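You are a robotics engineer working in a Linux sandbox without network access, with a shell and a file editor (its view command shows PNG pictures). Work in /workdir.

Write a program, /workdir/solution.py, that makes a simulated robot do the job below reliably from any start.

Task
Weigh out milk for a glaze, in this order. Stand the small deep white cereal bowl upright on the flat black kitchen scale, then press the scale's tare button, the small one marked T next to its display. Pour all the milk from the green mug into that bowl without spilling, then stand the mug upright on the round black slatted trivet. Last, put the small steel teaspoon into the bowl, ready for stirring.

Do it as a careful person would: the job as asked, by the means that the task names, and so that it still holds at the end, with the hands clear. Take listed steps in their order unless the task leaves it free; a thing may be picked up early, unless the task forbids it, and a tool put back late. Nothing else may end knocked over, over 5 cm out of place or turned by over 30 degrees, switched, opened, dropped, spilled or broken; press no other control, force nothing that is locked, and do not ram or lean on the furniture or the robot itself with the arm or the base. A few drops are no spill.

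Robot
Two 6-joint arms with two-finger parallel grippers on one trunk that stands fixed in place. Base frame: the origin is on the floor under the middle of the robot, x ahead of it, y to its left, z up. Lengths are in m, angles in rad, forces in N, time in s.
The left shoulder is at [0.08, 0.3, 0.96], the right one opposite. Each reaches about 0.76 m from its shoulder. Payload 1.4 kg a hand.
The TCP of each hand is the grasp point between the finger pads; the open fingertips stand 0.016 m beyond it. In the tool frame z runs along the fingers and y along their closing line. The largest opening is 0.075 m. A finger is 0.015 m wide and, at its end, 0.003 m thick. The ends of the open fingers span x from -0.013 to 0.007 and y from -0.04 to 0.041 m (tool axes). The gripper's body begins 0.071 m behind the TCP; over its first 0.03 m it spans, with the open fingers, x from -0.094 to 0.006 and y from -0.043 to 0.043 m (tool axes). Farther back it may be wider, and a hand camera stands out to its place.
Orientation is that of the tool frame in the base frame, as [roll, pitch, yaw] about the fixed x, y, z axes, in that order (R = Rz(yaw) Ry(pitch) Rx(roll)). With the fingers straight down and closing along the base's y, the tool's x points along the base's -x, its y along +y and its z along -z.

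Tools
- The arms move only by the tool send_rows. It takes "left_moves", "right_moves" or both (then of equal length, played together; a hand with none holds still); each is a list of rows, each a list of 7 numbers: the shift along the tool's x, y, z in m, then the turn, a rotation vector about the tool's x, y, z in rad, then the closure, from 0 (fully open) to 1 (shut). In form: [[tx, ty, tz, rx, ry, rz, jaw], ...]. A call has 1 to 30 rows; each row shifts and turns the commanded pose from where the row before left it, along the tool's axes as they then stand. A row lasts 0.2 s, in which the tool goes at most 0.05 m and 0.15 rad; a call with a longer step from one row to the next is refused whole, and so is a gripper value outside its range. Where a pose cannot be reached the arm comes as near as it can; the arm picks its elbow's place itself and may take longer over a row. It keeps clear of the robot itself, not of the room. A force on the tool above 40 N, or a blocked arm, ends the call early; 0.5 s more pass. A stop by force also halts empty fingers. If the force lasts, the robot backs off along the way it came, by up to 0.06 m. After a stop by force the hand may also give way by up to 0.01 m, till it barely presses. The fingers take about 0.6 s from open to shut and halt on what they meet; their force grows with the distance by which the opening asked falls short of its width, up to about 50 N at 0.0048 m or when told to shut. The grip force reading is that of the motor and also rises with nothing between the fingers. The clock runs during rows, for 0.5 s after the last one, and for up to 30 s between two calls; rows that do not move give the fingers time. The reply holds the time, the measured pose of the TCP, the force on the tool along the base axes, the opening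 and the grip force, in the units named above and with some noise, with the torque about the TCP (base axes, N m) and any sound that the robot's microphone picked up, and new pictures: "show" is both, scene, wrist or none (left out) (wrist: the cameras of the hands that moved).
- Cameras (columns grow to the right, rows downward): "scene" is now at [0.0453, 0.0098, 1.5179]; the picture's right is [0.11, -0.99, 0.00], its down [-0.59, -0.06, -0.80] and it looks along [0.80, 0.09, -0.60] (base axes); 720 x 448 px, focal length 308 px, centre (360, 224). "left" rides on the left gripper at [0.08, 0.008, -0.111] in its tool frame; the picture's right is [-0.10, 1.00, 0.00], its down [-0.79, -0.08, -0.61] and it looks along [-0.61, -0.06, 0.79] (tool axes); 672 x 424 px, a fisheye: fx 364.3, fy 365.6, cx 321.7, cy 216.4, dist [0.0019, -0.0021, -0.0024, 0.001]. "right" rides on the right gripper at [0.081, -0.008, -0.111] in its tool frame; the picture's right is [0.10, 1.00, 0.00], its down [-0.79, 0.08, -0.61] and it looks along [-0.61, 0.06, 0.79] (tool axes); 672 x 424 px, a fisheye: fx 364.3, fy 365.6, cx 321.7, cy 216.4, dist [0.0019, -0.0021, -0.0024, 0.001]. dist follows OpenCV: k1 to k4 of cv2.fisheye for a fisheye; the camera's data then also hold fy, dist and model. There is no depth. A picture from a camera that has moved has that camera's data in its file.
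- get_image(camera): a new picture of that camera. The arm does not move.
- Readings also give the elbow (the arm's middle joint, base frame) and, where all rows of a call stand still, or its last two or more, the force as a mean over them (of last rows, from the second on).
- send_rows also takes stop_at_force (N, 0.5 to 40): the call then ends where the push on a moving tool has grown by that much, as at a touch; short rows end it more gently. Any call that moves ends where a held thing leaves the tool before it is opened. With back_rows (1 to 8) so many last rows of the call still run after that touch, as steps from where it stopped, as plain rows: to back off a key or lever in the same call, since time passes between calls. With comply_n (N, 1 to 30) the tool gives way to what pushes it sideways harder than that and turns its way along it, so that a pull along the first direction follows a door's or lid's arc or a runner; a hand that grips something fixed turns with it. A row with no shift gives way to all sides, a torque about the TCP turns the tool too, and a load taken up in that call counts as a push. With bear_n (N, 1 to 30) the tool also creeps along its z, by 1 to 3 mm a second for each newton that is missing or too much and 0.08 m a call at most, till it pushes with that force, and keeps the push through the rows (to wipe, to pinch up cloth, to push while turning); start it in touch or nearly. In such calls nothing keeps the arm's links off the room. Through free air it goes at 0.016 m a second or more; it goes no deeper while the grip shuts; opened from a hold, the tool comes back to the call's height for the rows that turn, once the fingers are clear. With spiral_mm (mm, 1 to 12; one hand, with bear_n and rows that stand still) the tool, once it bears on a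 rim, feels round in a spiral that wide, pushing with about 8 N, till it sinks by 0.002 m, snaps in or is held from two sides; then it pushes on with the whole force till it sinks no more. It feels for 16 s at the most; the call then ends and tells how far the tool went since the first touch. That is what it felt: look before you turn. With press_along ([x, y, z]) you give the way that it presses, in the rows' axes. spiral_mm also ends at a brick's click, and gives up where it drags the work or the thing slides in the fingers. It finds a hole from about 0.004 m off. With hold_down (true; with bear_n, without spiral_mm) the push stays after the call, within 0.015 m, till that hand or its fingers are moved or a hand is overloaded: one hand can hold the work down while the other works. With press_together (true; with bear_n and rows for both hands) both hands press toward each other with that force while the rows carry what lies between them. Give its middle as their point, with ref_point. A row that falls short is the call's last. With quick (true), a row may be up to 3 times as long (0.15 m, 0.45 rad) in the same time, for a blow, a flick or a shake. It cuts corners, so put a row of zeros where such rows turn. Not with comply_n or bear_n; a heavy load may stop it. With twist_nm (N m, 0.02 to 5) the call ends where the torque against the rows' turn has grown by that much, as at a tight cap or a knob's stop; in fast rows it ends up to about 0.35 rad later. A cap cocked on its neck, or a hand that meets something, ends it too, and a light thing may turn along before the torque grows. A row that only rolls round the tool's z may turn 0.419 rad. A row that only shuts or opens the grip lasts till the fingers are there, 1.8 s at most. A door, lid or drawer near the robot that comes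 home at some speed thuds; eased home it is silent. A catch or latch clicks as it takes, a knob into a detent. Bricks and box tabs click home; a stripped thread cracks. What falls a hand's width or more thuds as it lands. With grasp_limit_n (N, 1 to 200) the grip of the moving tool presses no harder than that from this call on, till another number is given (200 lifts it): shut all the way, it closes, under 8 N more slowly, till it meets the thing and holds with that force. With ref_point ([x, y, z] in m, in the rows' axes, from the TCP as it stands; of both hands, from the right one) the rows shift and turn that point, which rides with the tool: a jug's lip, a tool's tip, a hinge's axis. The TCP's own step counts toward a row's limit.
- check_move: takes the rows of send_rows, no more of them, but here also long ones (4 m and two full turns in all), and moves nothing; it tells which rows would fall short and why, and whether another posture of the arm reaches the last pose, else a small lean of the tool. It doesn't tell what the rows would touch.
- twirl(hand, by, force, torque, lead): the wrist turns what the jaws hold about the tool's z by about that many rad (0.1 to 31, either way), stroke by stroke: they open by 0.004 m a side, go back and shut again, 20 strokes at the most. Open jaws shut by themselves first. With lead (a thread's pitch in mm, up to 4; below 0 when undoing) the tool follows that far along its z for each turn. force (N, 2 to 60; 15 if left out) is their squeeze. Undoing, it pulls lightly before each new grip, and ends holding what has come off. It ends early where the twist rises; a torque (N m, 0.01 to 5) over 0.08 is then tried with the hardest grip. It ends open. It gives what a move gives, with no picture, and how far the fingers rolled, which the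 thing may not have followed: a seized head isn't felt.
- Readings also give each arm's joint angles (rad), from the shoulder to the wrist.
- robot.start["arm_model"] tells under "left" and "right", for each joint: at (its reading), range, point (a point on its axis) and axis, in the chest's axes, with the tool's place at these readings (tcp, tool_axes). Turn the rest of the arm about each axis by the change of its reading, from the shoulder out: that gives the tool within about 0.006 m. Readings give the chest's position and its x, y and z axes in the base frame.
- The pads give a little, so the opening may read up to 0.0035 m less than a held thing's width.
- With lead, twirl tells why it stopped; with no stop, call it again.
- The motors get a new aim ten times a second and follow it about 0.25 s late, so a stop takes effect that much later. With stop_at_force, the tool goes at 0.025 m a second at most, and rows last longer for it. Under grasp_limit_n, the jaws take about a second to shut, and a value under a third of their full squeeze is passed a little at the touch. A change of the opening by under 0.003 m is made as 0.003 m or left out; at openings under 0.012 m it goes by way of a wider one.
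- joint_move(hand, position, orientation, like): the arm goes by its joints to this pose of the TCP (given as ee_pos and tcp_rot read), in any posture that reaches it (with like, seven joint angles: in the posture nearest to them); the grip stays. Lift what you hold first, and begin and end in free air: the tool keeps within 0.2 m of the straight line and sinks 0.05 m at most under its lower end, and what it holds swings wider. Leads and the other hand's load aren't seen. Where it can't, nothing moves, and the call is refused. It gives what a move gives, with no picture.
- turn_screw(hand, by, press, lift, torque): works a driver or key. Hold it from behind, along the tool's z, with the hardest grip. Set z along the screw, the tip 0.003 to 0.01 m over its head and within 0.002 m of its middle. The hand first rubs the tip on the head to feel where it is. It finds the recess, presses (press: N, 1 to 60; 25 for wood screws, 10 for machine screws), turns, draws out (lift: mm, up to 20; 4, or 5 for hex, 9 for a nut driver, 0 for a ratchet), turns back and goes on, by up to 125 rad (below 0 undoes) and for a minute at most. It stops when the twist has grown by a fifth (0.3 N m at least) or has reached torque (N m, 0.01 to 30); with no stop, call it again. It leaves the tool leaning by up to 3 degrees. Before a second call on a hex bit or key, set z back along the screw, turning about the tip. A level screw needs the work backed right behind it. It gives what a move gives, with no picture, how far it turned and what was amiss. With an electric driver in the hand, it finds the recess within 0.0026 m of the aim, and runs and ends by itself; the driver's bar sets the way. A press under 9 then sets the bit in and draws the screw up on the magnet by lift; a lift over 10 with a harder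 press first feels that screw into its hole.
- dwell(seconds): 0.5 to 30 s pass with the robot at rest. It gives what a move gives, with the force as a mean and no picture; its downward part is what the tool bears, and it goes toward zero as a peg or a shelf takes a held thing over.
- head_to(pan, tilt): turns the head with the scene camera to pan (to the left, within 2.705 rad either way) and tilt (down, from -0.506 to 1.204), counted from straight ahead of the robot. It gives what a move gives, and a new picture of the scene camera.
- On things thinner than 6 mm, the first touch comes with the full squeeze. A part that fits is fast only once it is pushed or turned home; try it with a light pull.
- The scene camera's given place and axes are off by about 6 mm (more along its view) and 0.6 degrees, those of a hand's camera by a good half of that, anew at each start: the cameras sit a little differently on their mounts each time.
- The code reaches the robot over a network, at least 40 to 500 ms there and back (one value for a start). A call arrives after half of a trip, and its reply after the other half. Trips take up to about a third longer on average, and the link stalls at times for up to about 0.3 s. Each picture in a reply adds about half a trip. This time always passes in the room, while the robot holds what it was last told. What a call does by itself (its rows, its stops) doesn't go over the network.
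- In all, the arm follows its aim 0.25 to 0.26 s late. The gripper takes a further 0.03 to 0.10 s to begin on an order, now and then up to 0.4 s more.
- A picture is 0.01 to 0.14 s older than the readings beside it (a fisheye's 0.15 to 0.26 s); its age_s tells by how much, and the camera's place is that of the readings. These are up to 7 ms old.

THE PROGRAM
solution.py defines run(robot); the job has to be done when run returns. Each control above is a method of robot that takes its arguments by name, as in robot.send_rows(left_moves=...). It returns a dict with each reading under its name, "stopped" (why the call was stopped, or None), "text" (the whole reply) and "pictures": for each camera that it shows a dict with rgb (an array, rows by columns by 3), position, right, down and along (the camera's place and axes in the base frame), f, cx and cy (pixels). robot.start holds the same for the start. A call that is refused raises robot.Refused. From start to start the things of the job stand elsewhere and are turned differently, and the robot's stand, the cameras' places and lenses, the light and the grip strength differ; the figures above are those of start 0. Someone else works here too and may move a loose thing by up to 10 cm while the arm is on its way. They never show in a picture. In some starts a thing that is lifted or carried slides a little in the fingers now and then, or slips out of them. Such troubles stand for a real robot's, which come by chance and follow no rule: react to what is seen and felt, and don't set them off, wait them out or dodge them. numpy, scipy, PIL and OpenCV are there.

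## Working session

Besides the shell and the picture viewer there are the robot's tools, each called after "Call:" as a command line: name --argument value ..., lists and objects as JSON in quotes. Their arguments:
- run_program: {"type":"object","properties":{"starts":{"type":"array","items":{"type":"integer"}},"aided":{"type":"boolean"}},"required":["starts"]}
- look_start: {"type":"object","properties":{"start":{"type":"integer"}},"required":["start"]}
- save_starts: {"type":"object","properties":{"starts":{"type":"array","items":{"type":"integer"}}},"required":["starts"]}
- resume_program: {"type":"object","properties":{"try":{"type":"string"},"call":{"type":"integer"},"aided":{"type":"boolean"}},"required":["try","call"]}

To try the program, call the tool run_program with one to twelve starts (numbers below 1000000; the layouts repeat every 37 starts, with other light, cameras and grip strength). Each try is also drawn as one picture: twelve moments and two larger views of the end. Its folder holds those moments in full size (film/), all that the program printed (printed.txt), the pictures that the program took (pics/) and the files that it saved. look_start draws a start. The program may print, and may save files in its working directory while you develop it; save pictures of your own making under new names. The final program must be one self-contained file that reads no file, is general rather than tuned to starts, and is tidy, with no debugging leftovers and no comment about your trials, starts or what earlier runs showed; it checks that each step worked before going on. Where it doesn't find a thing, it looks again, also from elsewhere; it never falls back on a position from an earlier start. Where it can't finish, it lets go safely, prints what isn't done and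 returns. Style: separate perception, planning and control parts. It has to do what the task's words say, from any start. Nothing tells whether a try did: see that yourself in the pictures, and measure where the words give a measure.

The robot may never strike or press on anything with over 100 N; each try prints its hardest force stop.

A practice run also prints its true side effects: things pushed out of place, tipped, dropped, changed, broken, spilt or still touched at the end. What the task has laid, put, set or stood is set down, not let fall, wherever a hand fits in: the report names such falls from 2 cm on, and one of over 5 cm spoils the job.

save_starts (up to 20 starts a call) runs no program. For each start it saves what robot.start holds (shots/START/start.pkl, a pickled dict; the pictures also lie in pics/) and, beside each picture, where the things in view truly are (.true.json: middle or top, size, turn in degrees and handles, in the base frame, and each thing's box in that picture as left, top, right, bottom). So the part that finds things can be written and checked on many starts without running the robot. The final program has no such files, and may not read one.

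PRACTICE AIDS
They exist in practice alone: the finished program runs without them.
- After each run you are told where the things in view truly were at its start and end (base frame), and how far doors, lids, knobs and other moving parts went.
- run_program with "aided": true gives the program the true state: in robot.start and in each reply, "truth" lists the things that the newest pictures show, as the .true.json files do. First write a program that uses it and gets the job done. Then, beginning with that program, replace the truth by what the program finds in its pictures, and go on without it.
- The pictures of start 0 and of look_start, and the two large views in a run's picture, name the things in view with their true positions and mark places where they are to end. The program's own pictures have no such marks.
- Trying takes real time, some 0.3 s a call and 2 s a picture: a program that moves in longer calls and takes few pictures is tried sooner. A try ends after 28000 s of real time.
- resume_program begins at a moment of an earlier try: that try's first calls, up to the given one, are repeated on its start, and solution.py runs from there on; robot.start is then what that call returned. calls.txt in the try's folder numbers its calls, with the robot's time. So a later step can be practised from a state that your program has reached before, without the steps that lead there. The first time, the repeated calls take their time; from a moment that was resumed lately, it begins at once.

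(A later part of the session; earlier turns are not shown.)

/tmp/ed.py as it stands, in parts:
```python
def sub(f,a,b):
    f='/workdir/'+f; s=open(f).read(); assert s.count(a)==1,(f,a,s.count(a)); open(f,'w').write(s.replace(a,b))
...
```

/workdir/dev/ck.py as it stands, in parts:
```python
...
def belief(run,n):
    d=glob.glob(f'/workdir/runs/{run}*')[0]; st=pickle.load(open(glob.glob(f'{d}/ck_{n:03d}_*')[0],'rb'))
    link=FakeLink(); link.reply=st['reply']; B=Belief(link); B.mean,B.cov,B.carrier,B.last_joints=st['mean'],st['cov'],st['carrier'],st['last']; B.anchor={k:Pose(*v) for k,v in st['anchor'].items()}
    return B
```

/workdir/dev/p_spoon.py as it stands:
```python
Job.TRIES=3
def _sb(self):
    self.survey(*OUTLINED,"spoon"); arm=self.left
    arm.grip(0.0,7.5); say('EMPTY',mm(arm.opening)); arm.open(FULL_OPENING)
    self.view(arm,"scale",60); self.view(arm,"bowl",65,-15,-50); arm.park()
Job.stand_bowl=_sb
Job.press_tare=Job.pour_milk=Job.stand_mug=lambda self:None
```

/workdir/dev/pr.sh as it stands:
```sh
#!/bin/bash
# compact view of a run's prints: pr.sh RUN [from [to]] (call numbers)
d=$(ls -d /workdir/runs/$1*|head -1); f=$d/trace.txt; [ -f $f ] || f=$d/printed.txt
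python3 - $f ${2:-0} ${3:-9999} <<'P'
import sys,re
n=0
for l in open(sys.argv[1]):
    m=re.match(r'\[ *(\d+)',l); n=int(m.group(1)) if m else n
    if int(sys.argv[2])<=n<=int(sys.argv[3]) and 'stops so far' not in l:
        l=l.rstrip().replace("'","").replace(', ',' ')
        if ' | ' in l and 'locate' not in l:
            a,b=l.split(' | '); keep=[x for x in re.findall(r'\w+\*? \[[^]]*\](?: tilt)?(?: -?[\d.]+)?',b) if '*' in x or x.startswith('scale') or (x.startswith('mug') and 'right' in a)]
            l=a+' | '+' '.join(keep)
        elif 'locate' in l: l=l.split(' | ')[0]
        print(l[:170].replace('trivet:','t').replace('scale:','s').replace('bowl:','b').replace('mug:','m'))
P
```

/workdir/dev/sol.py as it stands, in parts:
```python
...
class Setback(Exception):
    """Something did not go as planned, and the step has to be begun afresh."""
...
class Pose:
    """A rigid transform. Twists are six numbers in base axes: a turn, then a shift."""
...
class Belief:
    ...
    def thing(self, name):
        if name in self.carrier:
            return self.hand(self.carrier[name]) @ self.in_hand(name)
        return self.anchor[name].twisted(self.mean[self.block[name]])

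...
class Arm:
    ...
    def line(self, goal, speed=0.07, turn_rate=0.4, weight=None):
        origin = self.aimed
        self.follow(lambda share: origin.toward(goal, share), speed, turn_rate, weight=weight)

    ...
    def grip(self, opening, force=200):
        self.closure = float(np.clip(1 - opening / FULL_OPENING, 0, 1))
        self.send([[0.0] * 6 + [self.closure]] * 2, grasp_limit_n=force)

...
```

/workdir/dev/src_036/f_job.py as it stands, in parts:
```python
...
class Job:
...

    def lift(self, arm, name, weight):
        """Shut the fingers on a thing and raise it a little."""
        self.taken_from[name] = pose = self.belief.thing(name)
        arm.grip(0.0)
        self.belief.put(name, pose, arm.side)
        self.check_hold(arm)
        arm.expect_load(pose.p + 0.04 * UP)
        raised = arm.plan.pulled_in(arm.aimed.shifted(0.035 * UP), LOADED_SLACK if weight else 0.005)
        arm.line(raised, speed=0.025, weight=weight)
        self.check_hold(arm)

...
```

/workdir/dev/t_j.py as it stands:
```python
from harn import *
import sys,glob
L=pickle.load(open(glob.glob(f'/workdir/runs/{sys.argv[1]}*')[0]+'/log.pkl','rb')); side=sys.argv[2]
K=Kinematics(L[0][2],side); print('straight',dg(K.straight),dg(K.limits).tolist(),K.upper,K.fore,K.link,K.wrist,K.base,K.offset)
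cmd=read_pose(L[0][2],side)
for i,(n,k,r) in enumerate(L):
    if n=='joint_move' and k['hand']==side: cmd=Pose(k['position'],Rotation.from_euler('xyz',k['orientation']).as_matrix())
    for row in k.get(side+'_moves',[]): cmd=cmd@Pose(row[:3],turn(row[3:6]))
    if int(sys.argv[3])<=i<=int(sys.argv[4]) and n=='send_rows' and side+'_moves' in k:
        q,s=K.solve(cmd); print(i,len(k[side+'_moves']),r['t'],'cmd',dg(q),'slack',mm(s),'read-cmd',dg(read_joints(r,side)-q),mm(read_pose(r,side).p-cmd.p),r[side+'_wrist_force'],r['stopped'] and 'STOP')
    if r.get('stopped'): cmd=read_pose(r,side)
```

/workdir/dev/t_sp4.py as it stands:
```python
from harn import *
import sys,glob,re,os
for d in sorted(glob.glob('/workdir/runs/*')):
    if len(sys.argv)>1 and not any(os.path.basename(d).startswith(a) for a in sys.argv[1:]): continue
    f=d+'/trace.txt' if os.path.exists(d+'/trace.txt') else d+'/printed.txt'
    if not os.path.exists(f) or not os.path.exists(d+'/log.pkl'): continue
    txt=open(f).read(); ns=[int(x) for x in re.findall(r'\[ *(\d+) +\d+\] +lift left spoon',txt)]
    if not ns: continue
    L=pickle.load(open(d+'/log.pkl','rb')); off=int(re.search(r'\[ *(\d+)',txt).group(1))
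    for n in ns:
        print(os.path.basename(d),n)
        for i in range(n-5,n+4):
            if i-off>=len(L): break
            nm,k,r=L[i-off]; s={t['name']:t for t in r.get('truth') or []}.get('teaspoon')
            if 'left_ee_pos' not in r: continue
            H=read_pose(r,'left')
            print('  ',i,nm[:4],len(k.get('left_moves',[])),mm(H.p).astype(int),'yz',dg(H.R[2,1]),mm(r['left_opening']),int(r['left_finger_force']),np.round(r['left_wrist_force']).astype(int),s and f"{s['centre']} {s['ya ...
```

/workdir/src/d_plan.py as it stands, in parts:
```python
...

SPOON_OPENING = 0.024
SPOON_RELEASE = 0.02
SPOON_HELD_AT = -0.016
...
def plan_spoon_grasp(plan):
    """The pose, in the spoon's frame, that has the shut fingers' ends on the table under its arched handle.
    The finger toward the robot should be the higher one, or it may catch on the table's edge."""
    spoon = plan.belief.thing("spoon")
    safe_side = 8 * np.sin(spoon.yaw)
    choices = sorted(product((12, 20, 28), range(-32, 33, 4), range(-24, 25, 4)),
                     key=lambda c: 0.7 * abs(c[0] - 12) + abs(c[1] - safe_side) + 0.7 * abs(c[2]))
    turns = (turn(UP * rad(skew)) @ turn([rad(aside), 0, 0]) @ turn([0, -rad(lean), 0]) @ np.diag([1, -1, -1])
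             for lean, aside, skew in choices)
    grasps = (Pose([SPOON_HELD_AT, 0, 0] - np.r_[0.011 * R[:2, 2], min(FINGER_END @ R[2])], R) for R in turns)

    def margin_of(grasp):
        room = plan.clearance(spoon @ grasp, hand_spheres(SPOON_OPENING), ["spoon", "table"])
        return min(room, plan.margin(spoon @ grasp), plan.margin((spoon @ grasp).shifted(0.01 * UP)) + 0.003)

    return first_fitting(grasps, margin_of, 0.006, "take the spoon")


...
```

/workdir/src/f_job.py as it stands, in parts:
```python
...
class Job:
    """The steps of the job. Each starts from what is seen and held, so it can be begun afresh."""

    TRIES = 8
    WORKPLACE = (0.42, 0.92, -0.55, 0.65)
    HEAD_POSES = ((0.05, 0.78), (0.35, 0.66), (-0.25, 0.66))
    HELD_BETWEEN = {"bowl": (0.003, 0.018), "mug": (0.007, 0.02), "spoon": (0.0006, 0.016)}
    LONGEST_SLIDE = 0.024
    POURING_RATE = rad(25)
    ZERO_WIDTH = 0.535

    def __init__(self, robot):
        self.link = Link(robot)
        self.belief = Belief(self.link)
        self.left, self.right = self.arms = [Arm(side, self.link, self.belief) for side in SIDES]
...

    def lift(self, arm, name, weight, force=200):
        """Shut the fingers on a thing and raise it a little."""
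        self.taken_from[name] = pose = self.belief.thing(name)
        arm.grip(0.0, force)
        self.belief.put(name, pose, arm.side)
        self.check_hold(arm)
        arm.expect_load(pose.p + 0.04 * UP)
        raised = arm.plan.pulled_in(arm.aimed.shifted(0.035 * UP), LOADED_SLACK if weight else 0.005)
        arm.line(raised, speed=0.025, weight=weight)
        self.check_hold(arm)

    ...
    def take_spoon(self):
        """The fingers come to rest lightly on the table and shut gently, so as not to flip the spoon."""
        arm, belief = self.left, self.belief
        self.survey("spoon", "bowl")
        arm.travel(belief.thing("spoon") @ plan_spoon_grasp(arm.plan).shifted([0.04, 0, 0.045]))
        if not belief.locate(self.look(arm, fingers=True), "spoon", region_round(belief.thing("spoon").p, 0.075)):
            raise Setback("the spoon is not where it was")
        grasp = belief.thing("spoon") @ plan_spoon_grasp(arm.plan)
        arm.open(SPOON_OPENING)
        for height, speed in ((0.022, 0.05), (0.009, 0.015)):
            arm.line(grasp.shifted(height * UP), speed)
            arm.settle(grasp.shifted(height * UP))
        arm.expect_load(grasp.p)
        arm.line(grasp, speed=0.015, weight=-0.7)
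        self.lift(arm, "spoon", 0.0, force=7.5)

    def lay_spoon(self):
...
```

Call:
run_program --starts '[14,30,15,31,22,2,28,5]' --aided true

```text
start 14: the program ran to its end; ended at 102 s after 43 calls; force stops 0; side effects: none; picture: runs/039_start14/film.png
truly, at the start (base frame, m): cereal bowl middle [0.627, 0.37, 0.914], turned -12.0 degrees; kitchen scale middle [0.674, 0.14, 0.889], turned -95.0 degrees; kitchen scale tare button middle [0.584, 0.092, 0.899], slid to -0.0 (shut 0.0, open 0.002); mug middle [0.732, -0.111, 0.927], turned 12.0 degrees; trivet middle [0.551, -0.23, 0.889], turned 0.0 degrees; teaspoon middle [0.491, 0.18, 0.887], turned 90.0 degrees
truly, at the end (base frame, m): cereal bowl middle [0.627, 0.37, 0.914], turned -13.0 degrees; kitchen scale middle [0.674, 0.14, 0.889], turned -95.0 degrees; kitchen scale tare button middle [0.584, 0.092, 0.899], slid to -0.0 (shut 0.0, open 0.002); mug middle [0.732, -0.111, 0.927], turned 12.0 degrees; trivet middle [0.551, -0.23, 0.889], turned 0.0 degrees; teaspoon middle [0.647, 0.403, 0.93], turned -118.0 degrees
truly, parts that move: kitchen scale tare button slides from 0 (shut) to 2 (open) mm: -0 at the start, -0 to -0 on the way, -0 at the end; cutlery drawer slides from 0 (shut) to 400 (open) mm: 0 at the start, 0 to 0 on the way, 0 at the end
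[ 43   102] cpu 7

start 30: the program ran to its end; ended at 84 s after 38 calls; force stops 0; side effects: none; picture: runs/039_start30/film.png
truly, at the start (base frame, m): cereal bowl middle [0.669, 0.438, 0.914], turned 155.0 degrees; kitchen scale middle [0.713, 0.152, 0.889], turned -84.0 degrees; kitchen scale tare button middle [0.634, 0.088, 0.899], slid to -0.0 (shut 0.0, open 0.002); mug middle [0.741, -0.027, 0.927], turned -123.0 degrees; trivet middle [0.586, -0.248, 0.889], turned -126.0 degrees; teaspoon middle [0.495, 0.209, 0.887], turned 86.0 degrees
truly, at the end (base frame, m): cereal bowl middle [0.669, 0.438, 0.914], turned 155.0 degrees; kitchen scale middle [0.713, 0.152, 0.889], turned -84.0 degrees; kitchen scale tare button middle [0.634, 0.088, 0.899], slid to -0.0 (shut 0.0, open 0.002); mug middle [0.741, -0.027, 0.927], turned -123.0 degrees; trivet middle [0.586, -0.248, 0.889], turned -126.0 degrees; teaspoon middle [0.677, 0.473, 0.929], turned -98.0 degrees
truly, parts that move: kitchen scale tare button slides from 0 (shut) to 2 (open) mm: -0 at the start, -0 to -0 on the way, -0 at the end; cutlery drawer slides from 0 (shut) to 400 (open) mm: 0 at the start, 0 to 0 on the way, 0 at the end; utensil drawer slides from 0 (shut) to 400 (open) mm: 0 at the start, 0 to 0 on the way, 0 at the end
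[ 38    84] cpu 7

start 15: the program ran to its end; ended at 146 s after 70 calls; force stops 0; side effects: teaspoon was dropped, not set down; teaspoon was let fall 10 cm into its place; picture: runs/039_start15/film.png
truly, at the start (base frame, m): cereal bowl middle [0.589, 0.373, 0.914], turned -85.0 degrees; kitchen scale middle [0.673, 0.108, 0.889], turned -111.0 degrees; kitchen scale tare button middle [0.573, 0.087, 0.899], slid to -0.0 (shut 0.0, open 0.002); mug middle [0.712, -0.076, 0.927], turned 4.0 degrees; trivet middle [0.598, -0.255, 0.889], turned 30.0 degrees; teaspoon middle [0.49, 0.18, 0.887], turned 90.0 degrees
truly, at the end (base frame, m): cereal bowl middle [0.589, 0.373, 0.914], turned -85.0 degrees; kitchen scale middle [0.673, 0.108, 0.889], turned -111.0 degrees; kitchen scale tare button middle [0.573, 0.087, 0.899], slid to -0.0 (shut 0.0, open 0.002); mug middle [0.712, -0.076, 0.927], turned 4.0 degrees; trivet middle [0.598, -0.255, 0.889], turned 30.0 degrees; teaspoon middle [0.599, 0.225, 0.888], turned 63.0 degrees
truly, parts that move: kitchen scale tare button slides from 0 (shut) to 2 (open) mm: -0 at the start, -0 to -0 on the way, -0 at the end; cutlery drawer slides from 0 (shut) to 400 (open) mm: 0 at the start, 0 to 0 on the way, 0 at the end
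[23] Setback: the spoon is not in the fingers.
[50] Setback: send_rows was stopped: stopped in row 12 (left hand): the held thing left the tool; the commanded pose is now the measured one.
[68] Setback: there is no way to take the spoon.
[70] Not done: put the teaspoon into the bowl.
[ 70   146] cpu 11

start 31: the program ran to its end; ended at 132 s after 68 calls; force stops 0; side effects: none; picture: runs/039_start31/film.png
truly, at the start (base frame, m): cereal bowl middle [0.569, 0.383, 0.914], turned 14.0 degrees; kitchen scale middle [0.633, 0.1, 0.889], turned -90.0 degrees; kitchen scale tare button middle [0.547, 0.045, 0.899], slid to -0.0 (shut 0.0, open 0.002); mug middle [0.702, -0.151, 0.927], turned -95.0 degrees; trivet middle [0.553, -0.23, 0.889], turned 0.0 degrees; teaspoon middle [0.493, 0.18, 0.887], turned 90.0 degrees
truly, at the end (base frame, m): cereal bowl middle [0.569, 0.383, 0.914], turned 14.0 degrees; kitchen scale middle [0.633, 0.1, 0.889], turned -90.0 degrees; kitchen scale tare button middle [0.547, 0.045, 0.899], slid to -0.0 (shut 0.0, open 0.002); mug middle [0.702, -0.151, 0.927], turned -95.0 degrees; trivet middle [0.553, -0.23, 0.889], turned 0.0 degrees; teaspoon middle [0.589, 0.413, 0.929], turned -126.0 degrees
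truly, parts that move: kitchen scale tare button slides from 0 (shut) to 2 (open) mm: -0 at the start, -0 to -0 on the way, -0 at the end; cutlery drawer slides from 0 (shut) to 400 (open) mm: 0 at the start, 0 to 0 on the way, 0 at the end
[25] Setback: send_rows was stopped: stopped in row 9 (left hand): the held thing left the tool; the commanded pose is now the measured one.
[ 68   132] cpu 9

start 22: the program ran to its end; ended at 79 s after 39 calls; force stops 0; side effects: none; picture: runs/039_start22/film.png
truly, at the start (base frame, m): cereal bowl middle [0.601, 0.35, 0.914], turned -114.0 degrees; kitchen scale middle [0.636, 0.05, 0.889], turned -90.0 degrees; kitchen scale tare button middle [0.55, -0.005, 0.899], slid to -0.0 (shut 0.0, open 0.002); mug middle [0.665, -0.116, 0.927], turned 11.0 degrees; trivet middle [0.63, -0.282, 0.889], turned -90.0 degrees; teaspoon middle [0.496, 0.13, 0.887], turned 90.0 degrees
truly, at the end (base frame, m): cereal bowl middle [0.601, 0.35, 0.914], turned -114.0 degrees; kitchen scale middle [0.636, 0.05, 0.889], turned -90.0 degrees; kitchen scale tare button middle [0.55, -0.005, 0.899], slid to -0.0 (shut 0.0, open 0.002); mug middle [0.665, -0.116, 0.927], turned 11.0 degrees; trivet middle [0.63, -0.282, 0.889], turned -90.0 degrees; teaspoon middle [0.617, 0.376, 0.928], turned -122.0 degrees
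truly, parts that move: kitchen scale tare button slides from 0 (shut) to 2 (open) mm: -0 at the start, -0 to -0 on the way, -0 at the end; cutlery drawer slides from 0 (shut) to 400 (open) mm: 0 at the start, 0 to 0 on the way, 0 at the end; utensil drawer slides from 0 (shut) to 400 (open) mm: 0 at the start, 0 to 0 on the way, 0 at the end
[ 39    79] cpu 7

start 2: the program ran to its end; ended at 144 s after 61 calls; force stops 0; side effects: none; picture: runs/039_start2/film.png
truly, at the start (base frame, m): cereal bowl middle [0.665, 0.329, 0.914], turned -3.0 degrees; kitchen scale middle [0.68, 0.05, 0.889], turned -90.0 degrees; kitchen scale tare button middle [0.594, -0.005, 0.899], slid to -0.0 (shut 0.0, open 0.002); mug middle [0.816, -0.16, 0.927], turned -28.0 degrees; trivet middle [0.611, -0.323, 0.889], turned -13.0 degrees; teaspoon middle [0.54, 0.13, 0.887], turned 90.0 degrees
truly, at the end (base frame, m): cereal bowl middle [0.705, 0.288, 0.914], turned -4.0 degrees; kitchen scale middle [0.68, 0.05, 0.889], turned -90.0 degrees; kitchen scale tare button middle [0.594, -0.005, 0.899], slid to -0.0 (shut 0.0, open 0.002); mug middle [0.816, -0.16, 0.927], turned -28.0 degrees; trivet middle [0.611, -0.323, 0.889], turned -13.0 degrees; teaspoon middle [0.724, 0.322, 0.93], turned -115.0 degrees
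truly, parts that move: kitchen scale tare button slides from 0 (shut) to 2 (open) mm: -0 at the start, -0 to -0 on the way, -0 at the end; cutlery drawer slides from 0 (shut) to 400 (open) mm: 0 at the start, 0 to 0 on the way, 0 at the end
[12] Setback: the bowl is not where it was.
[ 61   143] cpu 10

start 28: the program ran to its end; ended at 74 s after 38 calls; force stops 0; side effects: none; picture: runs/039_start28/film.png
truly, at the start (base frame, m): cereal bowl middle [0.633, 0.361, 0.914], turned 32.0 degrees; kitchen scale middle [0.699, 0.082, 0.889], turned -86.0 degrees; kitchen scale tare button middle [0.617, 0.021, 0.899], slid to -0.0 (shut 0.0, open 0.002); mug middle [0.531, -0.083, 0.927], turned 165.0 degrees; trivet middle [0.572, -0.266, 0.889], turned -69.0 degrees; teaspoon middle [0.551, 0.139, 0.887], turned 93.0 degrees
truly, at the end (base frame, m): cereal bowl middle [0.633, 0.361, 0.914], turned 32.0 degrees; kitchen scale middle [0.699, 0.082, 0.889], turned -86.0 degrees; mug middle [0.531, -0.083, 0.927], turned 165.0 degrees; trivet middle [0.572, -0.266, 0.889], turned -69.0 degrees; teaspoon middle [0.656, 0.331, 0.93], turned 130.0 degrees
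truly, parts that move: kitchen scale tare button slides from 0 (shut) to 2 (open) mm: -0 at the start, -0 to -0 on the way, -0 at the end; cutlery drawer slides from 0 (shut) to 400 (open) mm: 0 at the start, 0 to 0 on the way, 0 at the end
[ 38    74] cpu 7

start 5: the program ran to its end; ended at 88 s after 38 calls; force stops 0; side effects: none; picture: runs/039_start5/film.png
truly, at the start (base frame, m): cereal bowl middle [0.625, 0.386, 0.914], turned -124.0 degrees; kitchen scale middle [0.68, 0.117, 0.889], turned -92.0 degrees; kitchen scale tare button middle [0.592, 0.065, 0.899], slid to -0.0 (shut 0.0, open 0.002); mug middle [0.745, -0.041, 0.927], turned 178.0 degrees; trivet middle [0.578, -0.242, 0.889], turned 76.0 degrees; teaspoon middle [0.523, 0.107, 0.887], turned -77.0 degrees
truly, at the end (base frame, m): cereal bowl middle [0.625, 0.386, 0.914], turned -124.0 degrees; kitchen scale middle [0.68, 0.117, 0.889], turned -92.0 degrees; kitchen scale tare button middle [0.592, 0.065, 0.899], slid to -0.0 (shut 0.0, open 0.002); mug middle [0.745, -0.041, 0.927], turned 178.0 degrees; trivet middle [0.578, -0.242, 0.889], turned 76.0 degrees; teaspoon middle [0.641, 0.416, 0.929], turned -113.0 degrees
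truly, parts that move: kitchen scale tare button slides from 0 (shut) to 2 (open) mm: -0 at the start, -0 to -0 on the way, -0 at the end; cutlery drawer slides from 0 (shut) to 400 (open) mm: 0 at the start, 0 to 0 on the way, 0 at the end; utensil drawer slides from 0 (shut) to 400 (open) mm: 0 at the start, 0 to 0 on the way, 0 at the end
[ 38    88] cpu 7
```

```bash
cd /workdir; for r in runs/039*; do echo $r; grep -E "EMPTY|tip in|opening|true|steel|lag|Setback" $r/trace.txt | cut -c1-140; done; cd dev; python t_sp4.py 039 | cut -c1-150
```

```text
runs/039_start14
[  6    19] EMPTY 0.0
[ 24    56]   tip in spoon frame [-12.8, -0.0, 5.2] force [4.9, -2.2, 4.4] 0
[ 26    61]   true (13, 0.902)
[ 26    61]   -> opening 7.0 weight 0.0
[ 41    96] steel_in_bowl 0.048630201914873446 (0.0s)
runs/039_start15
[  6    17] EMPTY 0.0
[ 22    45]   tip in spoon frame [-14.0, -1.2, 4.6] force [6.6, -3.3, 2.1] 0
Setback: the spoon is not in the fingers.
[ 31    67] steel_in_bowl 9.479571523367143e-05 (0.0s)
[ 33    74] steel_in_bowl 0.0 (0.0s)
[ 46    97]   tip in spoon frame [-13.1, -1.5, 7.0] force [-0.5, 0.7, 0.4] 0
[ 48   102]   true (22, 0.875)
[ 48   102]   -> opening 7.0 weight 0.0
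Setback: send_rows was stopped: stopped in row 12 (left hand): the held thing left the tool; the commanded pose is now the measured one.
[ 63   131] steel_in_bowl 9.479571523367143e-05 (0.0s)
[ 65   137] steel_in_bowl 0.0 (0.0s)
Setback: there is no way to take the spoon.
runs/039_start2
[  6    20] EMPTY 0.0
Setback: the bowl is not where it was.
[ 20    52] EMPTY 0.0
[ 42    96]   tip in spoon frame [-12.3, -0.7, 2.9] force [6.9, -4.1, 1.4] 0
[ 44   102]   true (15, 0.904)
[ 44   102]   -> opening 7.3 weight 0.0
[ 50   119] lag left [-2.9, -1.4, -12.3] [0.1, -0.2, 2.4, -0.9, 0.0, 0.0] lead [-0.2, 0.3, 0.7, -0.5, -0.3, -0.3]
[ 59   137] steel_in_bowl 0.053559579107024365 (0.0s)
runs/039_start22
[  6    17] EMPTY 0.0
[ 21    43]   tip in spoon frame [-13.8, -1.3, 9.1] force [2.3, -1.0, 2.0] 0
[ 23    48]   true (85, 0.901)
[ 23    48]   -> opening 2.4 weight 0.0
[ 25    57] lag left [-0.0, -2.1, 13.0] [0.2, -0.9, -0.9, -0.3, -0.1, 0.1] lead [-0.1, -0.8, -0.7, -0.5, -0.3, 0.3]
[ 37    74] steel_in_bowl 0.05583467627263248 (0.0s)
runs/039_start28
[  6    17] EMPTY 0.0
[ 21    43]   tip in spoon frame [-12.9, -2.3, 9.9] force [5.1, -3.3, 3.8] 0
[ 23    48]   true (2, 0.909)
[ 23    48]   -> opening 6.3 weight 0.0
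[ 36    68] steel_in_bowl 0.08778083230637976 (0.0s)
runs/039_start30
[  6    18] EMPTY 0.0
[ 21    46]   tip in spoon frame [-13.2, -0.2, 4.8] force [5.5, -2.2, 4.6] 0
[ 23    50]   true (2, 0.911)
[ 23    50]   -> opening 7.0 weight 0.0
[ 25    62] lag left [0.2, -1.3, 11.3] [0.2, 0.4, -2.7, 0.9, -0.0, -0.3] lead [-0.2, -0.8, -0.6, -0.5, -0.3, 0.3]
[ 36    79] steel_in_bowl 0.0640168163577298 (0.0s)
runs/039_start31
[  6    17] EMPTY 0.0
[ 23    44]   tip in spoon frame [-13.5, -0.2, 5.4] force [7.0, -3.7, 0.7] 0
Setback: send_rows was stopped: stopped in row 9 (left hand): the held thing left the tool; the commanded pose is now the measured one.
[ 38    70] steel_in_bowl 0.0 (0.0s)
[ 40    77] steel_in_bowl 0.0 (0.0s)
[ 50    96]   tip in spoon frame [-13.2, 0.5, 4.7] force [6.8, -2.6, 4.7] 0
[ 52   100]   true (2, 0.913)
[ 52   100]   -> opening 6.6 weight 0.0
[ 54   110] lag left [0.4, -0.1, 9.2] [0.0, -0.5, -0.7, -0.3, -0.1, -0.2] lead [-0.1, -0.8, -0.7, -0.5, -0.3, 0.3]
[ 66   127] steel_in_bowl 0.045217556166461274 (0.0s)
runs/039_start5
[  6    18] EMPTY 0.0
[ 22    50]   tip in spoon frame [-12.2, 0.2, 5.8] force [0.4, 0.3, 2.8] 0
[ 24    56]   true (1, 0.909)
[ 24    56]   -> opening 6.6 weight 0.0
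[ 25    62] lag left [0.5, 0.2, 9.1] [0.2, 0.2, -2.1, 0.7, 0.5, -0.0] lead [-0.1, -0.8, -0.7, -0.5, 0.3, -0.3]
[ 36    82] steel_in_bowl 0.06488947917654872 (0.0s)
039_start14 24
   19 send 6 [489 163 917] yz 1.0 24.4 0 [ 8 -4  2] [0.491, 0.18, 0.887] 90.0 tilt 0 foot [0.88, 0.894]
   20 send 6 [487 162 899] yz -0.7 24.4 0 [ 2 -1  2] [0.491, 0.18, 0.887] 90.0 tilt 0 foot [0.88, 0.894]
   21 send 3 [492 160 907] yz 1.1 24.4 0 [ 1  0 -2] [0.491, 0.18, 0.887] 90.0 tilt 0 foot [0.88, 0.894]
   22 send 3 [486 164 907] yz -0.4 24.4 0 [-2  2 -1] [0.491, 0.18, 0.887] 90.0 tilt 0 foot [0.88, 0.894]
   23 send 3 [488 163 903] yz -0.0 24.4 0 [-6  3 -1] [0.491, 0.18, 0.887] 90.0 tilt 0 foot [0.88, 0.894]
   24 send 5 [488 162 898] yz 0.5 24.3 0 [ 5 -2  4] [0.491, 0.18, 0.887] 90.0 tilt 0 foot [0.88, 0.894]
   25 send 2 [485 164 898] yz 0.1 7.0 5 [ 4 -3  4] [0.486, 0.18, 0.887] 86.0 tilt 9 foot [0.878, 0.897]
   26 send 9 [489 161 932] yz 2.7 7.0 5 [-6  4 -3] [0.492, 0.177, 0.918] 84.0 tilt 13 foot [0.902, 0.935]
   27 send 30 [ 561  324 1044] yz -5.4 7.0 5 [-6  0 -5] [0.555, 0.322, 1.024] -166.0 tilt 47 foot [0.968, 1.08]
039_start15 22
   17 send 2 [489 199 936] yz 1.9 23.8 0 [-4  3 -1] [0.49, 0.18, 0.887] 90.0 tilt 0 foot [0.88, 0.894]
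   18 send 6 [486 164 914] yz 1.4 23.8 0 [-6  4  0] [0.54, 0.226, 0.887] 85.0 tilt 0 foot [0.88, 0.894]
   19 send 3 [490 162 914] yz 2.1 23.8 0 [-5  3 -1] [0.54, 0.226, 0.887] 85.0 tilt 0 foot [0.88, 0.894]
   20 send 6 [488 163 898] yz 1.5 23.8 0 [ 6 -2  0] [0.54, 0.226, 0.887] 85.0 tilt 0 foot [0.88, 0.894]
   21 send 3 [485 164 902] yz 1.0 23.8 0 [-2  1 -1] [0.54, 0.226, 0.887] 85.0 tilt 0 foot [0.88, 0.894]
   22 send 5 [488 162 894] yz 1.8 23.8 0 [ 7 -3  2] [0.54, 0.226, 0.887] 85.0 tilt 0 foot [0.88, 0.894]
   23 send 2 [487 163 894] yz 2.1 17.5 6 [ 4 -3  1] [0.54, 0.226, 0.887] 85.0 tilt 0 foot [0.88, 0.894]
   24 send 2 [487 163 895] yz 1.9 23.8 0 [-5  2 -1] [0.54, 0.226, 0.887] 85.0 tilt 0 foot [0.88, 0.894]
   25 send 10 [483 154 946] yz 4.6 23.8 0 [ 7 -4  0] [0.54, 0.226, 0.887] 85.0 tilt 0 foot [0.88, 0.894]
039_start15 46
   41 send 6 [541 212 914] yz 5.9 24.2 0 [-9  4 -1] [0.54, 0.226, 0.887] 85.0 tilt 0 foot [0.88, 0.894]
   42 send 3 [536 211 906] yz 4.8 24.2 0 [-4  2  0] [0.54, 0.226, 0.887] 85.0 tilt 0 foot [0.88, 0.894]
   43 send 3 [536 212 917] yz 5.0 24.2 0 [ 8 -2  1] [0.54, 0.226, 0.887] 85.0 tilt 0 foot [0.88, 0.894]
   44 send 3 [539 211 915] yz 6.0 24.2 0 [ 4 -3 -1] [0.54, 0.226, 0.887] 85.0 tilt 0 foot [0.88, 0.894]
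   45 send 6 [539 212 902] yz 6.0 24.2 0 [ 4 -1  1] [0.54, 0.226, 0.887] 85.0 tilt 0 foot [0.88, 0.894]
   46 send 5 [538 212 896] yz 6.4 24.2 0 [0 1 0] [0.54, 0.226, 0.887] 85.0 tilt 0 foot [0.88, 0.894]
   47 send 2 [538 212 895] yz 6.4 6.2 43 [1 0 1] [0.54, 0.226, 0.887] 88.0 tilt 1 foot [0.88, 0.895]
   48 send 9 [538 212 925] yz 5.1 7.0 4 [-5  2 -2] [0.54, 0.225, 0.908] 87.0 tilt 22 foot [0.875, 0.94]
   49 send 6 [ 512  220 1005] yz 12.1 7.0 4 [ 7 -2  3] [0.519, 0.229, 0.981] 79.0 tilt 42 foot [0.929, 1.033]
039_start2 42
   37 send 3 [532 111 909] yz 12.4 24.0 0 [ 8 -5  1] [0.54, 0.13, 0.887] 90.0 tilt 0 foot [0.88, 0.894]
   38 send 6 [536 109 899] yz 11.9 24.0 0 [-10   6  -2] [0.54, 0.13, 0.887] 90.0 tilt 0 foot [0.88, 0.894]
   39 send 3 [535 109 907] yz 12.2 24.0 0 [-7  5 -2] [0.54, 0.13, 0.887] 90.0 tilt 0 foot [0.88, 0.894]
   40 send 3 [534 109 900] yz 11.6 24.0 0 [ 6 -4  1] [0.54, 0.13, 0.887] 90.0 tilt 0 foot [0.88, 0.894]
   41 send 3 [535 108 907] yz 12.4 24.0 0 [-8  5 -3] [0.54, 0.13, 0.887] 90.0 tilt 0 foot [0.88, 0.894]
   42 send 5 [535 109 895] yz 12.1 24.0 0 [ 7 -4  1] [0.54, 0.13, 0.887] 90.0 tilt 0 foot [0.88, 0.894]
   43 send 2 [535 107 899] yz 12.3 7.3 7 [10 -6  3] [0.538, 0.127, 0.889] 85.0 tilt 14 foot [0.877, 0.9]
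   44 send 9 [527 112 928] yz 13.9 7.3 7 [12 -8  1] [0.531, 0.132, 0.917] 85.0 tilt 15 foot [0.904, 0.929]
   45 send 30 [ 632  265 1067] yz -12.0 7.3 7 [-1  0 -1] [0.628, 0.259, 1.042] -156.0 tilt 56 foot [0.978, 1.105]
039_start22 21
   17 send 2 [498 137 944] yz 9.2 24.4 0 [-6  4 -2] [0.496, 0.13, 0.887] 90.0 tilt 0 foot [0.88, 0.894]
   18 send 6 [497  99 920] yz 6.7 24.4 0 [ 7 -4  2] [0.496, 0.13, 0.887] 90.0 tilt 0 foot [0.88, 0.894]
   19 send 6 [496  99 903] yz 5.3 24.4 0 [ 6 -3  4] [0.496, 0.13, 0.887] 90.0 tilt 0 foot [0.88, 0.894]
   20 send 3 [497  98 906] yz 5.7 24.4 0 [-8  7 -1] [0.496, 0.13, 0.887] 90.0 tilt 0 foot [0.88, 0.894]
   21 send 4 [498  97 904] yz 6.6 24.4 0 [ 2 -1  2] [0.496, 0.13, 0.887] 90.0 tilt 0 foot [0.88, 0.894]
   22 send 2 [496  97 903] yz 6.6 2.4 9 [1 0 1] [0.493, 0.13, 0.892] 96.0 tilt 86 foot [0.871, 0.913]
   23 send 9 [493 100 933] yz 8.1 2.4 9 [ 6 -4  1] [0.489, 0.131, 0.92] 96.0 tilt 85 foot [0.901, 0.94]
   24 send 30 [ 549  322 1073] yz -3.8 2.4 9 [8 0 5] [0.537, 0.313, 1.051] -150.0 tilt 105 foot [1.0, 1.101]
039_start28 21
   16 send 18 [542 159 937] yz 16.8 74.5 0 [-1  1  0] [0.551, 0.139, 0.887] 93.0 tilt 0 foot [0.88, 0.894]
   18 send 2 [543 158 934] yz 16.5 23.6 0 [2 0 1] [0.551, 0.139, 0.887] 93.0 tilt 0 foot [0.88, 0.894]
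   19 send 6 [547 124 917] yz 19.2 23.6 0 [-5  4  0] [0.551, 0.139, 0.887] 93.0 tilt 0 foot [0.88, 0.894]
   20 send 6 [549 122 904] yz 19.3 23.6 0 [0 1 1] [0.551, 0.139, 0.887] 93.0 tilt 0 foot [0.88, 0.894]
   21 send 4 [549 123 901] yz 20.2 23.6 0 [ 5 -3  4] [0.551, 0.139, 0.887] 93.0 tilt 0 foot [0.88, 0.894]
   22 send 2 [549 122 899] yz 20.0 6.3 9 [ 2 -2  3] [0.55, 0.139, 0.887] 97.0 tilt 1 foot [0.88, 0.894]
   23 send 9 [544 125 930] yz 19.7 6.3 8 [-4  2 -2] [0.544, 0.142, 0.917] 97.0 tilt 2 foot [0.909, 0.925]
   24 send 16 [ 582  322 1112] yz 26.7 6.3 9 [3 0 2] [0.581, 0.331, 1.095] 128.0 tilt 42 foot [1.042, 1.147]
039_start30 21
   16 send 19 [499 231 936] yz 0.0 74.8 0 [-1  0  0] [0.495, 0.209, 0.887] 86.0 tilt 0 foot [0.88, 0.894]
   18 send 2 [499 230 935] yz -0.2 23.8 0 [-2  1  0] [0.495, 0.209, 0.887] 86.0 tilt 0 foot [0.88, 0.894]
   19 send 6 [494 195 917] yz -2.8 23.8 0 [ 6 -2  3] [0.495, 0.209, 0.887] 86.0 tilt 0 foot [0.88, 0.894]
   20 send 6 [494 195 901] yz -2.8 23.8 0 [ 4 -3  1] [0.495, 0.209, 0.887] 86.0 tilt 0 foot [0.88, 0.894]
   21 send 5 [494 195 896] yz -2.5 23.8 0 [ 6 -2  5] [0.495, 0.209, 0.887] 86.0 tilt 0 foot [0.88, 0.894]
   22 send 2 [491 195 896] yz -3.0 7.0 7 [ 3 -2  4] [0.493, 0.209, 0.887] 82.0 tilt 3 foot [0.879, 0.895]
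   23 send 9 [494 192 930] yz -1.2 7.0 7 [ 4 -2  0] [0.496, 0.205, 0.92] 82.0 tilt 2 foot [0.911, 0.929]
   24 send 30 [ 598  355 1021] yz -3.2 7.0 7 [-3  0 -2] [0.59, 0.353, 1.006] -167.0 tilt 51 foot [0.946, 1.065]
039_start31 23
   18 send 6 [493 161 919] yz 2.2 24.4 0 [-4  2  0] [0.493, 0.18, 0.887] 90.0 tilt 0 foot [0.88, 0.894]
   19 send 3 [491 162 917] yz 1.7 24.4 0 [-2  2 -1] [0.493, 0.18, 0.887] 90.0 tilt 0 foot [0.88, 0.894]
   20 send 6 [489 163 902] yz 0.9 24.4 0 [1 0 1] [0.493, 0.18, 0.887] 90.0 tilt 0 foot [0.88, 0.894]
   21 send 3 [491 162 901] yz 1.3 24.4 0 [ 5 -2  0] [0.493, 0.18, 0.887] 90.0 tilt 0 foot [0.88, 0.894]
   22 send 3 [490 161 905] yz 1.5 24.4 0 [ 1  0 -1] [0.493, 0.18, 0.887] 90.0 tilt 0 foot [0.88, 0.894]
   23 send 5 [491 161 899] yz 2.3 24.4 0 [ 7 -4  1] [0.493, 0.18, 0.887] 90.0 tilt 0 foot [0.88, 0.894]
   24 send 2 [491 160 900] yz 2.6 6.4 25 [ 2 -1  1] [0.494, 0.18, 0.887] 88.0 tilt 4 foot [0.879, 0.896]
   25 send 9 [491 162 936] yz 3.5 0.0 42 [ 0 -1 -1] [0.494, 0.171, 0.887] 87.0 tilt 0 foot [0.88, 0.894]
   26 send 2 [490 162 937] yz 3.4 24.0 0 [-3  1 -1] [0.494, 0.171, 0.887] 87.0 tilt 0 foot [0.88, 0.894]
039_start31 50
   46 send 2 [494 186 939] yz 1.3 23.8 0 [0 0 0] [0.494, 0.171, 0.887] 87.0 tilt 0 foot [0.88, 0.894]
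   47 send 6 [490 147 919] yz 1.8 23.8 0 [-8  5 -2] [0.494, 0.171, 0.887] 87.0 tilt 0 foot [0.88, 0.894]
   48 send 6 [490 147 900] yz 1.2 23.8 0 [-10   7  -3] [0.494, 0.171, 0.887] 87.0 tilt 0 foot [0.88, 0.894]
   49 send 3 [491 146 907] yz 1.4 23.8 0 [-10   6  -2] [0.494, 0.171, 0.887] 87.0 tilt 0 foot [0.88, 0.894]
   50 send 5 [491 145 899] yz 1.4 23.5 0 [ 7 -3  5] [0.494, 0.171, 0.887] 87.0 tilt 0 foot [0.88, 0.894]
   51 send 2 [492 145 899] yz 1.8 6.6 31 [1 0 2] [0.495, 0.17, 0.887] 85.0 tilt 2 foot [0.879, 0.895]
   52 send 9 [491 145 936] yz 3.6 6.6 31 [ 8 -4  0] [0.495, 0.169, 0.922] 85.0 tilt 2 foot [0.913, 0.931]
   53 send 30 [ 542  346 1065] yz -4.2 6.6 31 [11  0  5] [0.531, 0.341, 1.04] -165.0 tilt 41 foot [0.989, 1.092]
039_start5 22
   17 send 2 [522  87 940] yz 5.1 24.4 0 [-5  2 -1] [0.523, 0.107, 0.887] -77.0 tilt 0 foot [0.88, 0.894]
   18 send 6 [515 127 915] yz 8.8 24.4 0 [-1  0 -1] [0.523, 0.107, 0.887] -77.0 tilt 0 foot [0.88, 0.894]
   19 send 3 [516 127 920] yz 8.9 24.4 0 [-12   0  -3] [0.523, 0.107, 0.887] -77.0 tilt 0 foot [0.88, 0.894]
   20 send 3 [517 126 919] yz 8.8 24.4 0 [0 1 1] [0.523, 0.107, 0.887] -77.0 tilt 0 foot [0.88, 0.894]
   21 send 6 [517 127 903] yz 8.8 24.4 0 [ 3 -1  1] [0.523, 0.107, 0.887] -77.0 tilt 0 foot [0.88, 0.894]
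   22 send 5 [518 127 899] yz 8.5 24.4 0 [0 0 3] [0.523, 0.107, 0.887] -77.0 tilt 0 foot [0.88, 0.894]
   23 send 2 [519 127 898] yz 8.4 6.6 29 [-2  1  0] [0.523, 0.107, 0.887] -77.0 tilt 0 foot [0.88, 0.894]
   24 send 9 [516 127 928] yz 9.2 6.6 28 [-12   1  -3] [0.52, 0.108, 0.917] -77.0 tilt 1 foot [0.909, 0.925]
   25 send 22 [ 605  418 1073] yz -26.6 6.6 28 [-9 -3 -5] [0.608, 0.407, 1.058] -108.0 tilt 58 foot [1.002, 1.114]
```

```bash
cd /workdir/dev; for a in "039_start22 left 18 23" "039_start31 left 20 25" "039_start15 left 20 24" "039_start14 left 20 26"; do python t_j.py $a | tail -n +2 | cut -c1-170; echo; done; ./pr.sh 039_start22 7 24
```

```text
18 6 38.3 cmd [ 34.3  58.5  35.4  86.2 104.1 -64.6] slack 9.1 read-cmd [-0.1 -0.6  0.1 -0.   0.2  0.3] [1.1 1.5 4.8] [7.0, -4.5, 2.3] None
19 6 40.1 cmd [ 34.3  59.7  37.5  84.2 104.1 -64.5] slack 11.1 read-cmd [-0.1 -0.8 -0.1  0.1  0.2 -0. ] [1.  1.4 7. ] [5.9, -2.9, 4.3] None
20 3 41.3 cmd [ 34.4  59.6  36.1  85.1 104.2 -64. ] slack 9.8 read-cmd [-0.2 -0.1 -0.6  0.5  0.2 -0. ] [1.1 1.3 3.7] [-8.3, 6.6, -1.1] None
21 4 42.7 cmd [ 34.4  58.   40.2  81.9 103.9 -64. ] slack 13.6 read-cmd [-0.1 -0.3 -0.6  0.5  0.6 -0. ] [1.3 1.7 5.9] [2.3, -1.0, 2.0] None
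22 2 45.2 cmd [ 34.4  58.   40.2  81.9 103.9 -64. ] slack 13.6 read-cmd [ 0.  -0.8  0.5 -0.2  0.5  0.1] [-0.1  1.3  5.1] [0.8, 0.3, 0.6] None
23 9 47.6 cmd [ 34.2  52.9  40.   84.2 104.2 -64.2] slack 13.5 read-cmd [ 0.1  0.8  0.1 -0.2 -0.1  0.2] [-0.4 -0.7 -7.1] [5.6, -3.7, 1.1] None

20 6 40.2 cmd [ 27.1  51.9  49.9  82.2 101.9 -64.3] slack 25.4 read-cmd [-0.3  0.8 -0.9  0.6 -0.3 -0.3] [ 0.7  1.1 -1.8] [1.4, 0.0, 0.9] None
21 3 41.4 cmd [ 27.2  51.4  50.   81.8 101.8 -64.3] slack 25.5 read-cmd [-0.3  1.  -0.4  0.4 -0.1 -0.4] [ 0.2  1.7 -5.8] [5.0, -2.1, 0.5] None
22 3 42.5 cmd [ 27.2  51.   48.8  82.6 101.8 -64.3] slack 23.9 read-cmd [-0.2  1.   0.3 -0.1 -0.1 -0.4] [-1.   1.8 -9.9] [1.0, 0.2, -1.1] None
23 5 44.1 cmd [ 27.2  51.1  52.   79.7 101.5 -64.3] slack 28.4 read-cmd [-0.1  0.   0.2 -0.2  0.2 -0.2] [ 0.4  1.4 -1.1] [7.0, -3.7, 0.7] None
24 2 46.1 cmd [ 27.2  51.1  52.   79.7 101.5 -64.3] slack 28.4 read-cmd [-0.2  0.   0.1 -0.1  0.1 -0.2] [ 0.9  1.2 -0.1] [1.6, -1.2, 0.8] None
25 9 48.8 cmd [ 27.2  49.2  45.   86.3 101.9 -64.3] slack 19.0 read-cmd [-0.3  0.9  0.5 -0.3 -0.3 -0.3] [-0.2  1.4 -9.1] [-0.2, -0.6, -0.7] STOP

20 6 42.4 cmd [ 26.8  52.3  49.6  81.8 101.1 -61.7] slack 25.0 read-cmd [-0.1  0.5  0.1  0.1  0.2  0.3] [-0.7  1.5 -3.5] [5.8, -2.1, 0.0] None
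21 3 43.7 cmd [ 26.8  52.   49.4  82.9 101.2 -61.5] slack 24.8 read-cmd [-0.1  0.9 -0.6  0.6  0.1  0.1] [-0.5  0.9 -3.7] [-2.0, 1.4, -1.2] None
22 5 45.3 cmd [ 26.8  51.8  51.8  79.9 100.9 -61.5] slack 28.2 read-cmd [-0.1  0.8 -1.1  0.8  0.2  0.2] [ 0.4  1.  -0.6] [6.6, -3.3, 2.1] None
23 2 51.1 cmd [ 26.8  51.8  51.8  79.9 100.9 -61.5] slack 28.2 read-cmd [-0.1 -0.3  0.8 -0.3  0.2  0.1] [-0.8  1.7 -0.5] [3.8, -3.2, 0.8] None
24 2 52.4 cmd [ 26.8  51.8  51.8  79.9 100.9 -61.5] slack 28.2 read-cmd [-0.1 -0.2  0.4  0.1  0.2  0.2] [-1.4  1.6  0.2] [-4.6, 2.3, -1.3] None

20 6 48.7 cmd [ 27.2  54.2  48.1  84.  101.6 -65.7] slack 23.0 read-cmd [-0.1 -0.5 -0.1  0.3  0.1  0.1] [-0.1  1.   4.1] [2.0, -1.2, 1.8] None
21 3 50.2 cmd [ 27.1  52.6  46.8  84.  102.2 -65.6] slack 21.3 read-cmd [ 0.1  0.9 -0.4  0.3 -0.3  0.1] [-0.9 -1.  -5.4] [1.3, 0.2, -1.5] None
22 3 51.8 cmd [ 27.   52.5  48.2  84.9 102.2 -65.4] slack 23.1 read-cmd [-0.   0.8 -1.2  0.7 -0.3 -0.2] [ 0.5 -0.9 -1.3] [-2.3, 2.3, -1.1] None
23 3 53.5 cmd [ 27.1  53.1  48.4  83.6 102.1 -65.3] slack 23.4 read-cmd [-0.1  0.1 -0.4  0.6 -0.3 -0.3] [-0.7  0.1  1.3] [-5.6, 3.3, -1.2] None
24 5 55.5 cmd [ 27.1  53.   51.2  81.  101.8 -65.3] slack 27.3 read-cmd [ 0.1 -0.1 -1.2  1.3  0.4 -0. ] [ 0.3 -0.1  7.1] [4.9, -2.2, 4.4] None
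25 2 58.0 cmd [ 27.1  53.   51.2  81.  101.8 -65.3] slack 27.3 read-cmd [ 0.1 -0.6 -0.4  1.3  0.2  0.4] [-2.7  1.2  7. ] [4.5, -3.2, 4.5] None
26 9 60.8 cmd [ 27.1  49.3  46.6  85.7 102.1 -65.3] slack 21.0 read-cmd [ 0.1  1.  -0.2  0.1 -0.3  0. ] [-0.5 -1.4 -7. ] [-5.6, 3.7, -3.2] None

[  7    19] view left scale 60
[  9    22]  left {s 1.0 t 0.91 m 0.81} hand [-6.3 7.1 -5.3] 5.2 | scale [-0.6 -0.5] -0.1
[  9    22] view left bowl 65 -15 -50
[ 11    25]  left {s 1.0 b 1.0} hand [-1.9 -6.0 4.5] 0.6 | scale [-8.3 -0.5] 0.3
[ 13    29] ===== lay_spoon
[ 13    29] take_spoon
[ 13    29]  survey spoon bowl
[ 14    30]   scene {s 0.86 t 0.95 b 0.95 m 0.86} | scale [-8.9 -0.6] 0.3
[ 14    30]   locate spoon True [487.1 127.0 880.0] 91.5 0.29
[ 14    30]  plan_spoon_grasp pitch 75.6 near finger up -8.0 lean 11.9 (0.0s)
[ 16    35]  left {s 1.0} hand [-0.8 -0.5 -1.7] 0.6 | scale [-8.9 0.3] 0.2
[ 16    35]  locate spoon True [487.1 130.3 880.0] 90.0 0.22
[ 16    35]  plan_spoon_grasp pitch 77.4 near finger up -4.0 lean 12.0 (0.1s)
[ 21    43]  lift left spoon 0.0
[ 21    43]   tip in spoon frame [-13.8 -1.3 9.1] force [2.3 -1.0 2.0] 0
[ 22    45]   grip 0.0 -> 2.4
[ 23    48]   true (85 0.901)
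[ 23    48]   -> opening 2.4 weight 0.0
[ 23    48] plan_spoon_rest pitch 54.0 slope 37.3 (0.6s)
```

```bash
cd /workdir; python - <<'E'
import sys; sys.path.insert(0,'/workdir/dev')
from ed import *
F='src/f_job.py'; D='src/d_plan.py'
sub(F,'def lift(self, arm, name, weight, force=200):','def lift(self, arm, name, weight):')
sub(F,'arm.grip(0.0, force)\n        self.belief.put','arm.grip(0.0)\n        self.belief.put')
sub(F,'''        arm.line(grasp, speed=0.015, weight=-0.7)
        self.lift(arm, "spoon", 0.0, force=7.5)
''','''        arm.line(grasp, speed=0.015, weight=-3.5)
        arm.grip(0.0, force=7.5)
        if arm.opening > self.HELD_BETWEEN["spoon"][1]:
            raise Setback("the fingers do not shut on the spoon")
        self.lift(arm, "spoon", 0.0)
''')
sub(F,'"spoon": (0.0006, 0.016)','"spoon": (0.0006, 0.011)')
sub(F,'((0.022, 0.05), (0.009, 0.015))','((0.022, 0.05), (0.01, 0.015))')
sub(F,'''        """The fingers come to rest lightly on the table and shut gently, so as not to flip the spoon."""''',
'''        """The fingers come to rest on the table and shut gently at first, so as not to flip the spoon."""''')
sub(D,'SPOON_OPENING = 0.024','SPOON_OPENING = 0.021')
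sub(D,'''    The finger toward the robot should be the higher one, or it may catch on the table's edge."""
    spoon = plan.belief.thing("spoon")
    safe_side = 8 * np.sin(spoon.yaw)
''','''    The finger toward the robot should be the higher one and close to the spoon, or it may catch on the table's edge."""
    spoon = plan.belief.thing("spoon")
    safe_side, place = 8 * np.sin(spoon.yaw), np.array([SPOON_HELD_AT, -0.002 * np.sin(spoon.yaw), 0.0])
''')
sub(D,'Pose([SPOON_HELD_AT, 0, 0] - np.r_','Pose(place - np.r_')
E
dev/build.sh "$(cat dev/p_spoon.py)"
```

```text
(no output)
```

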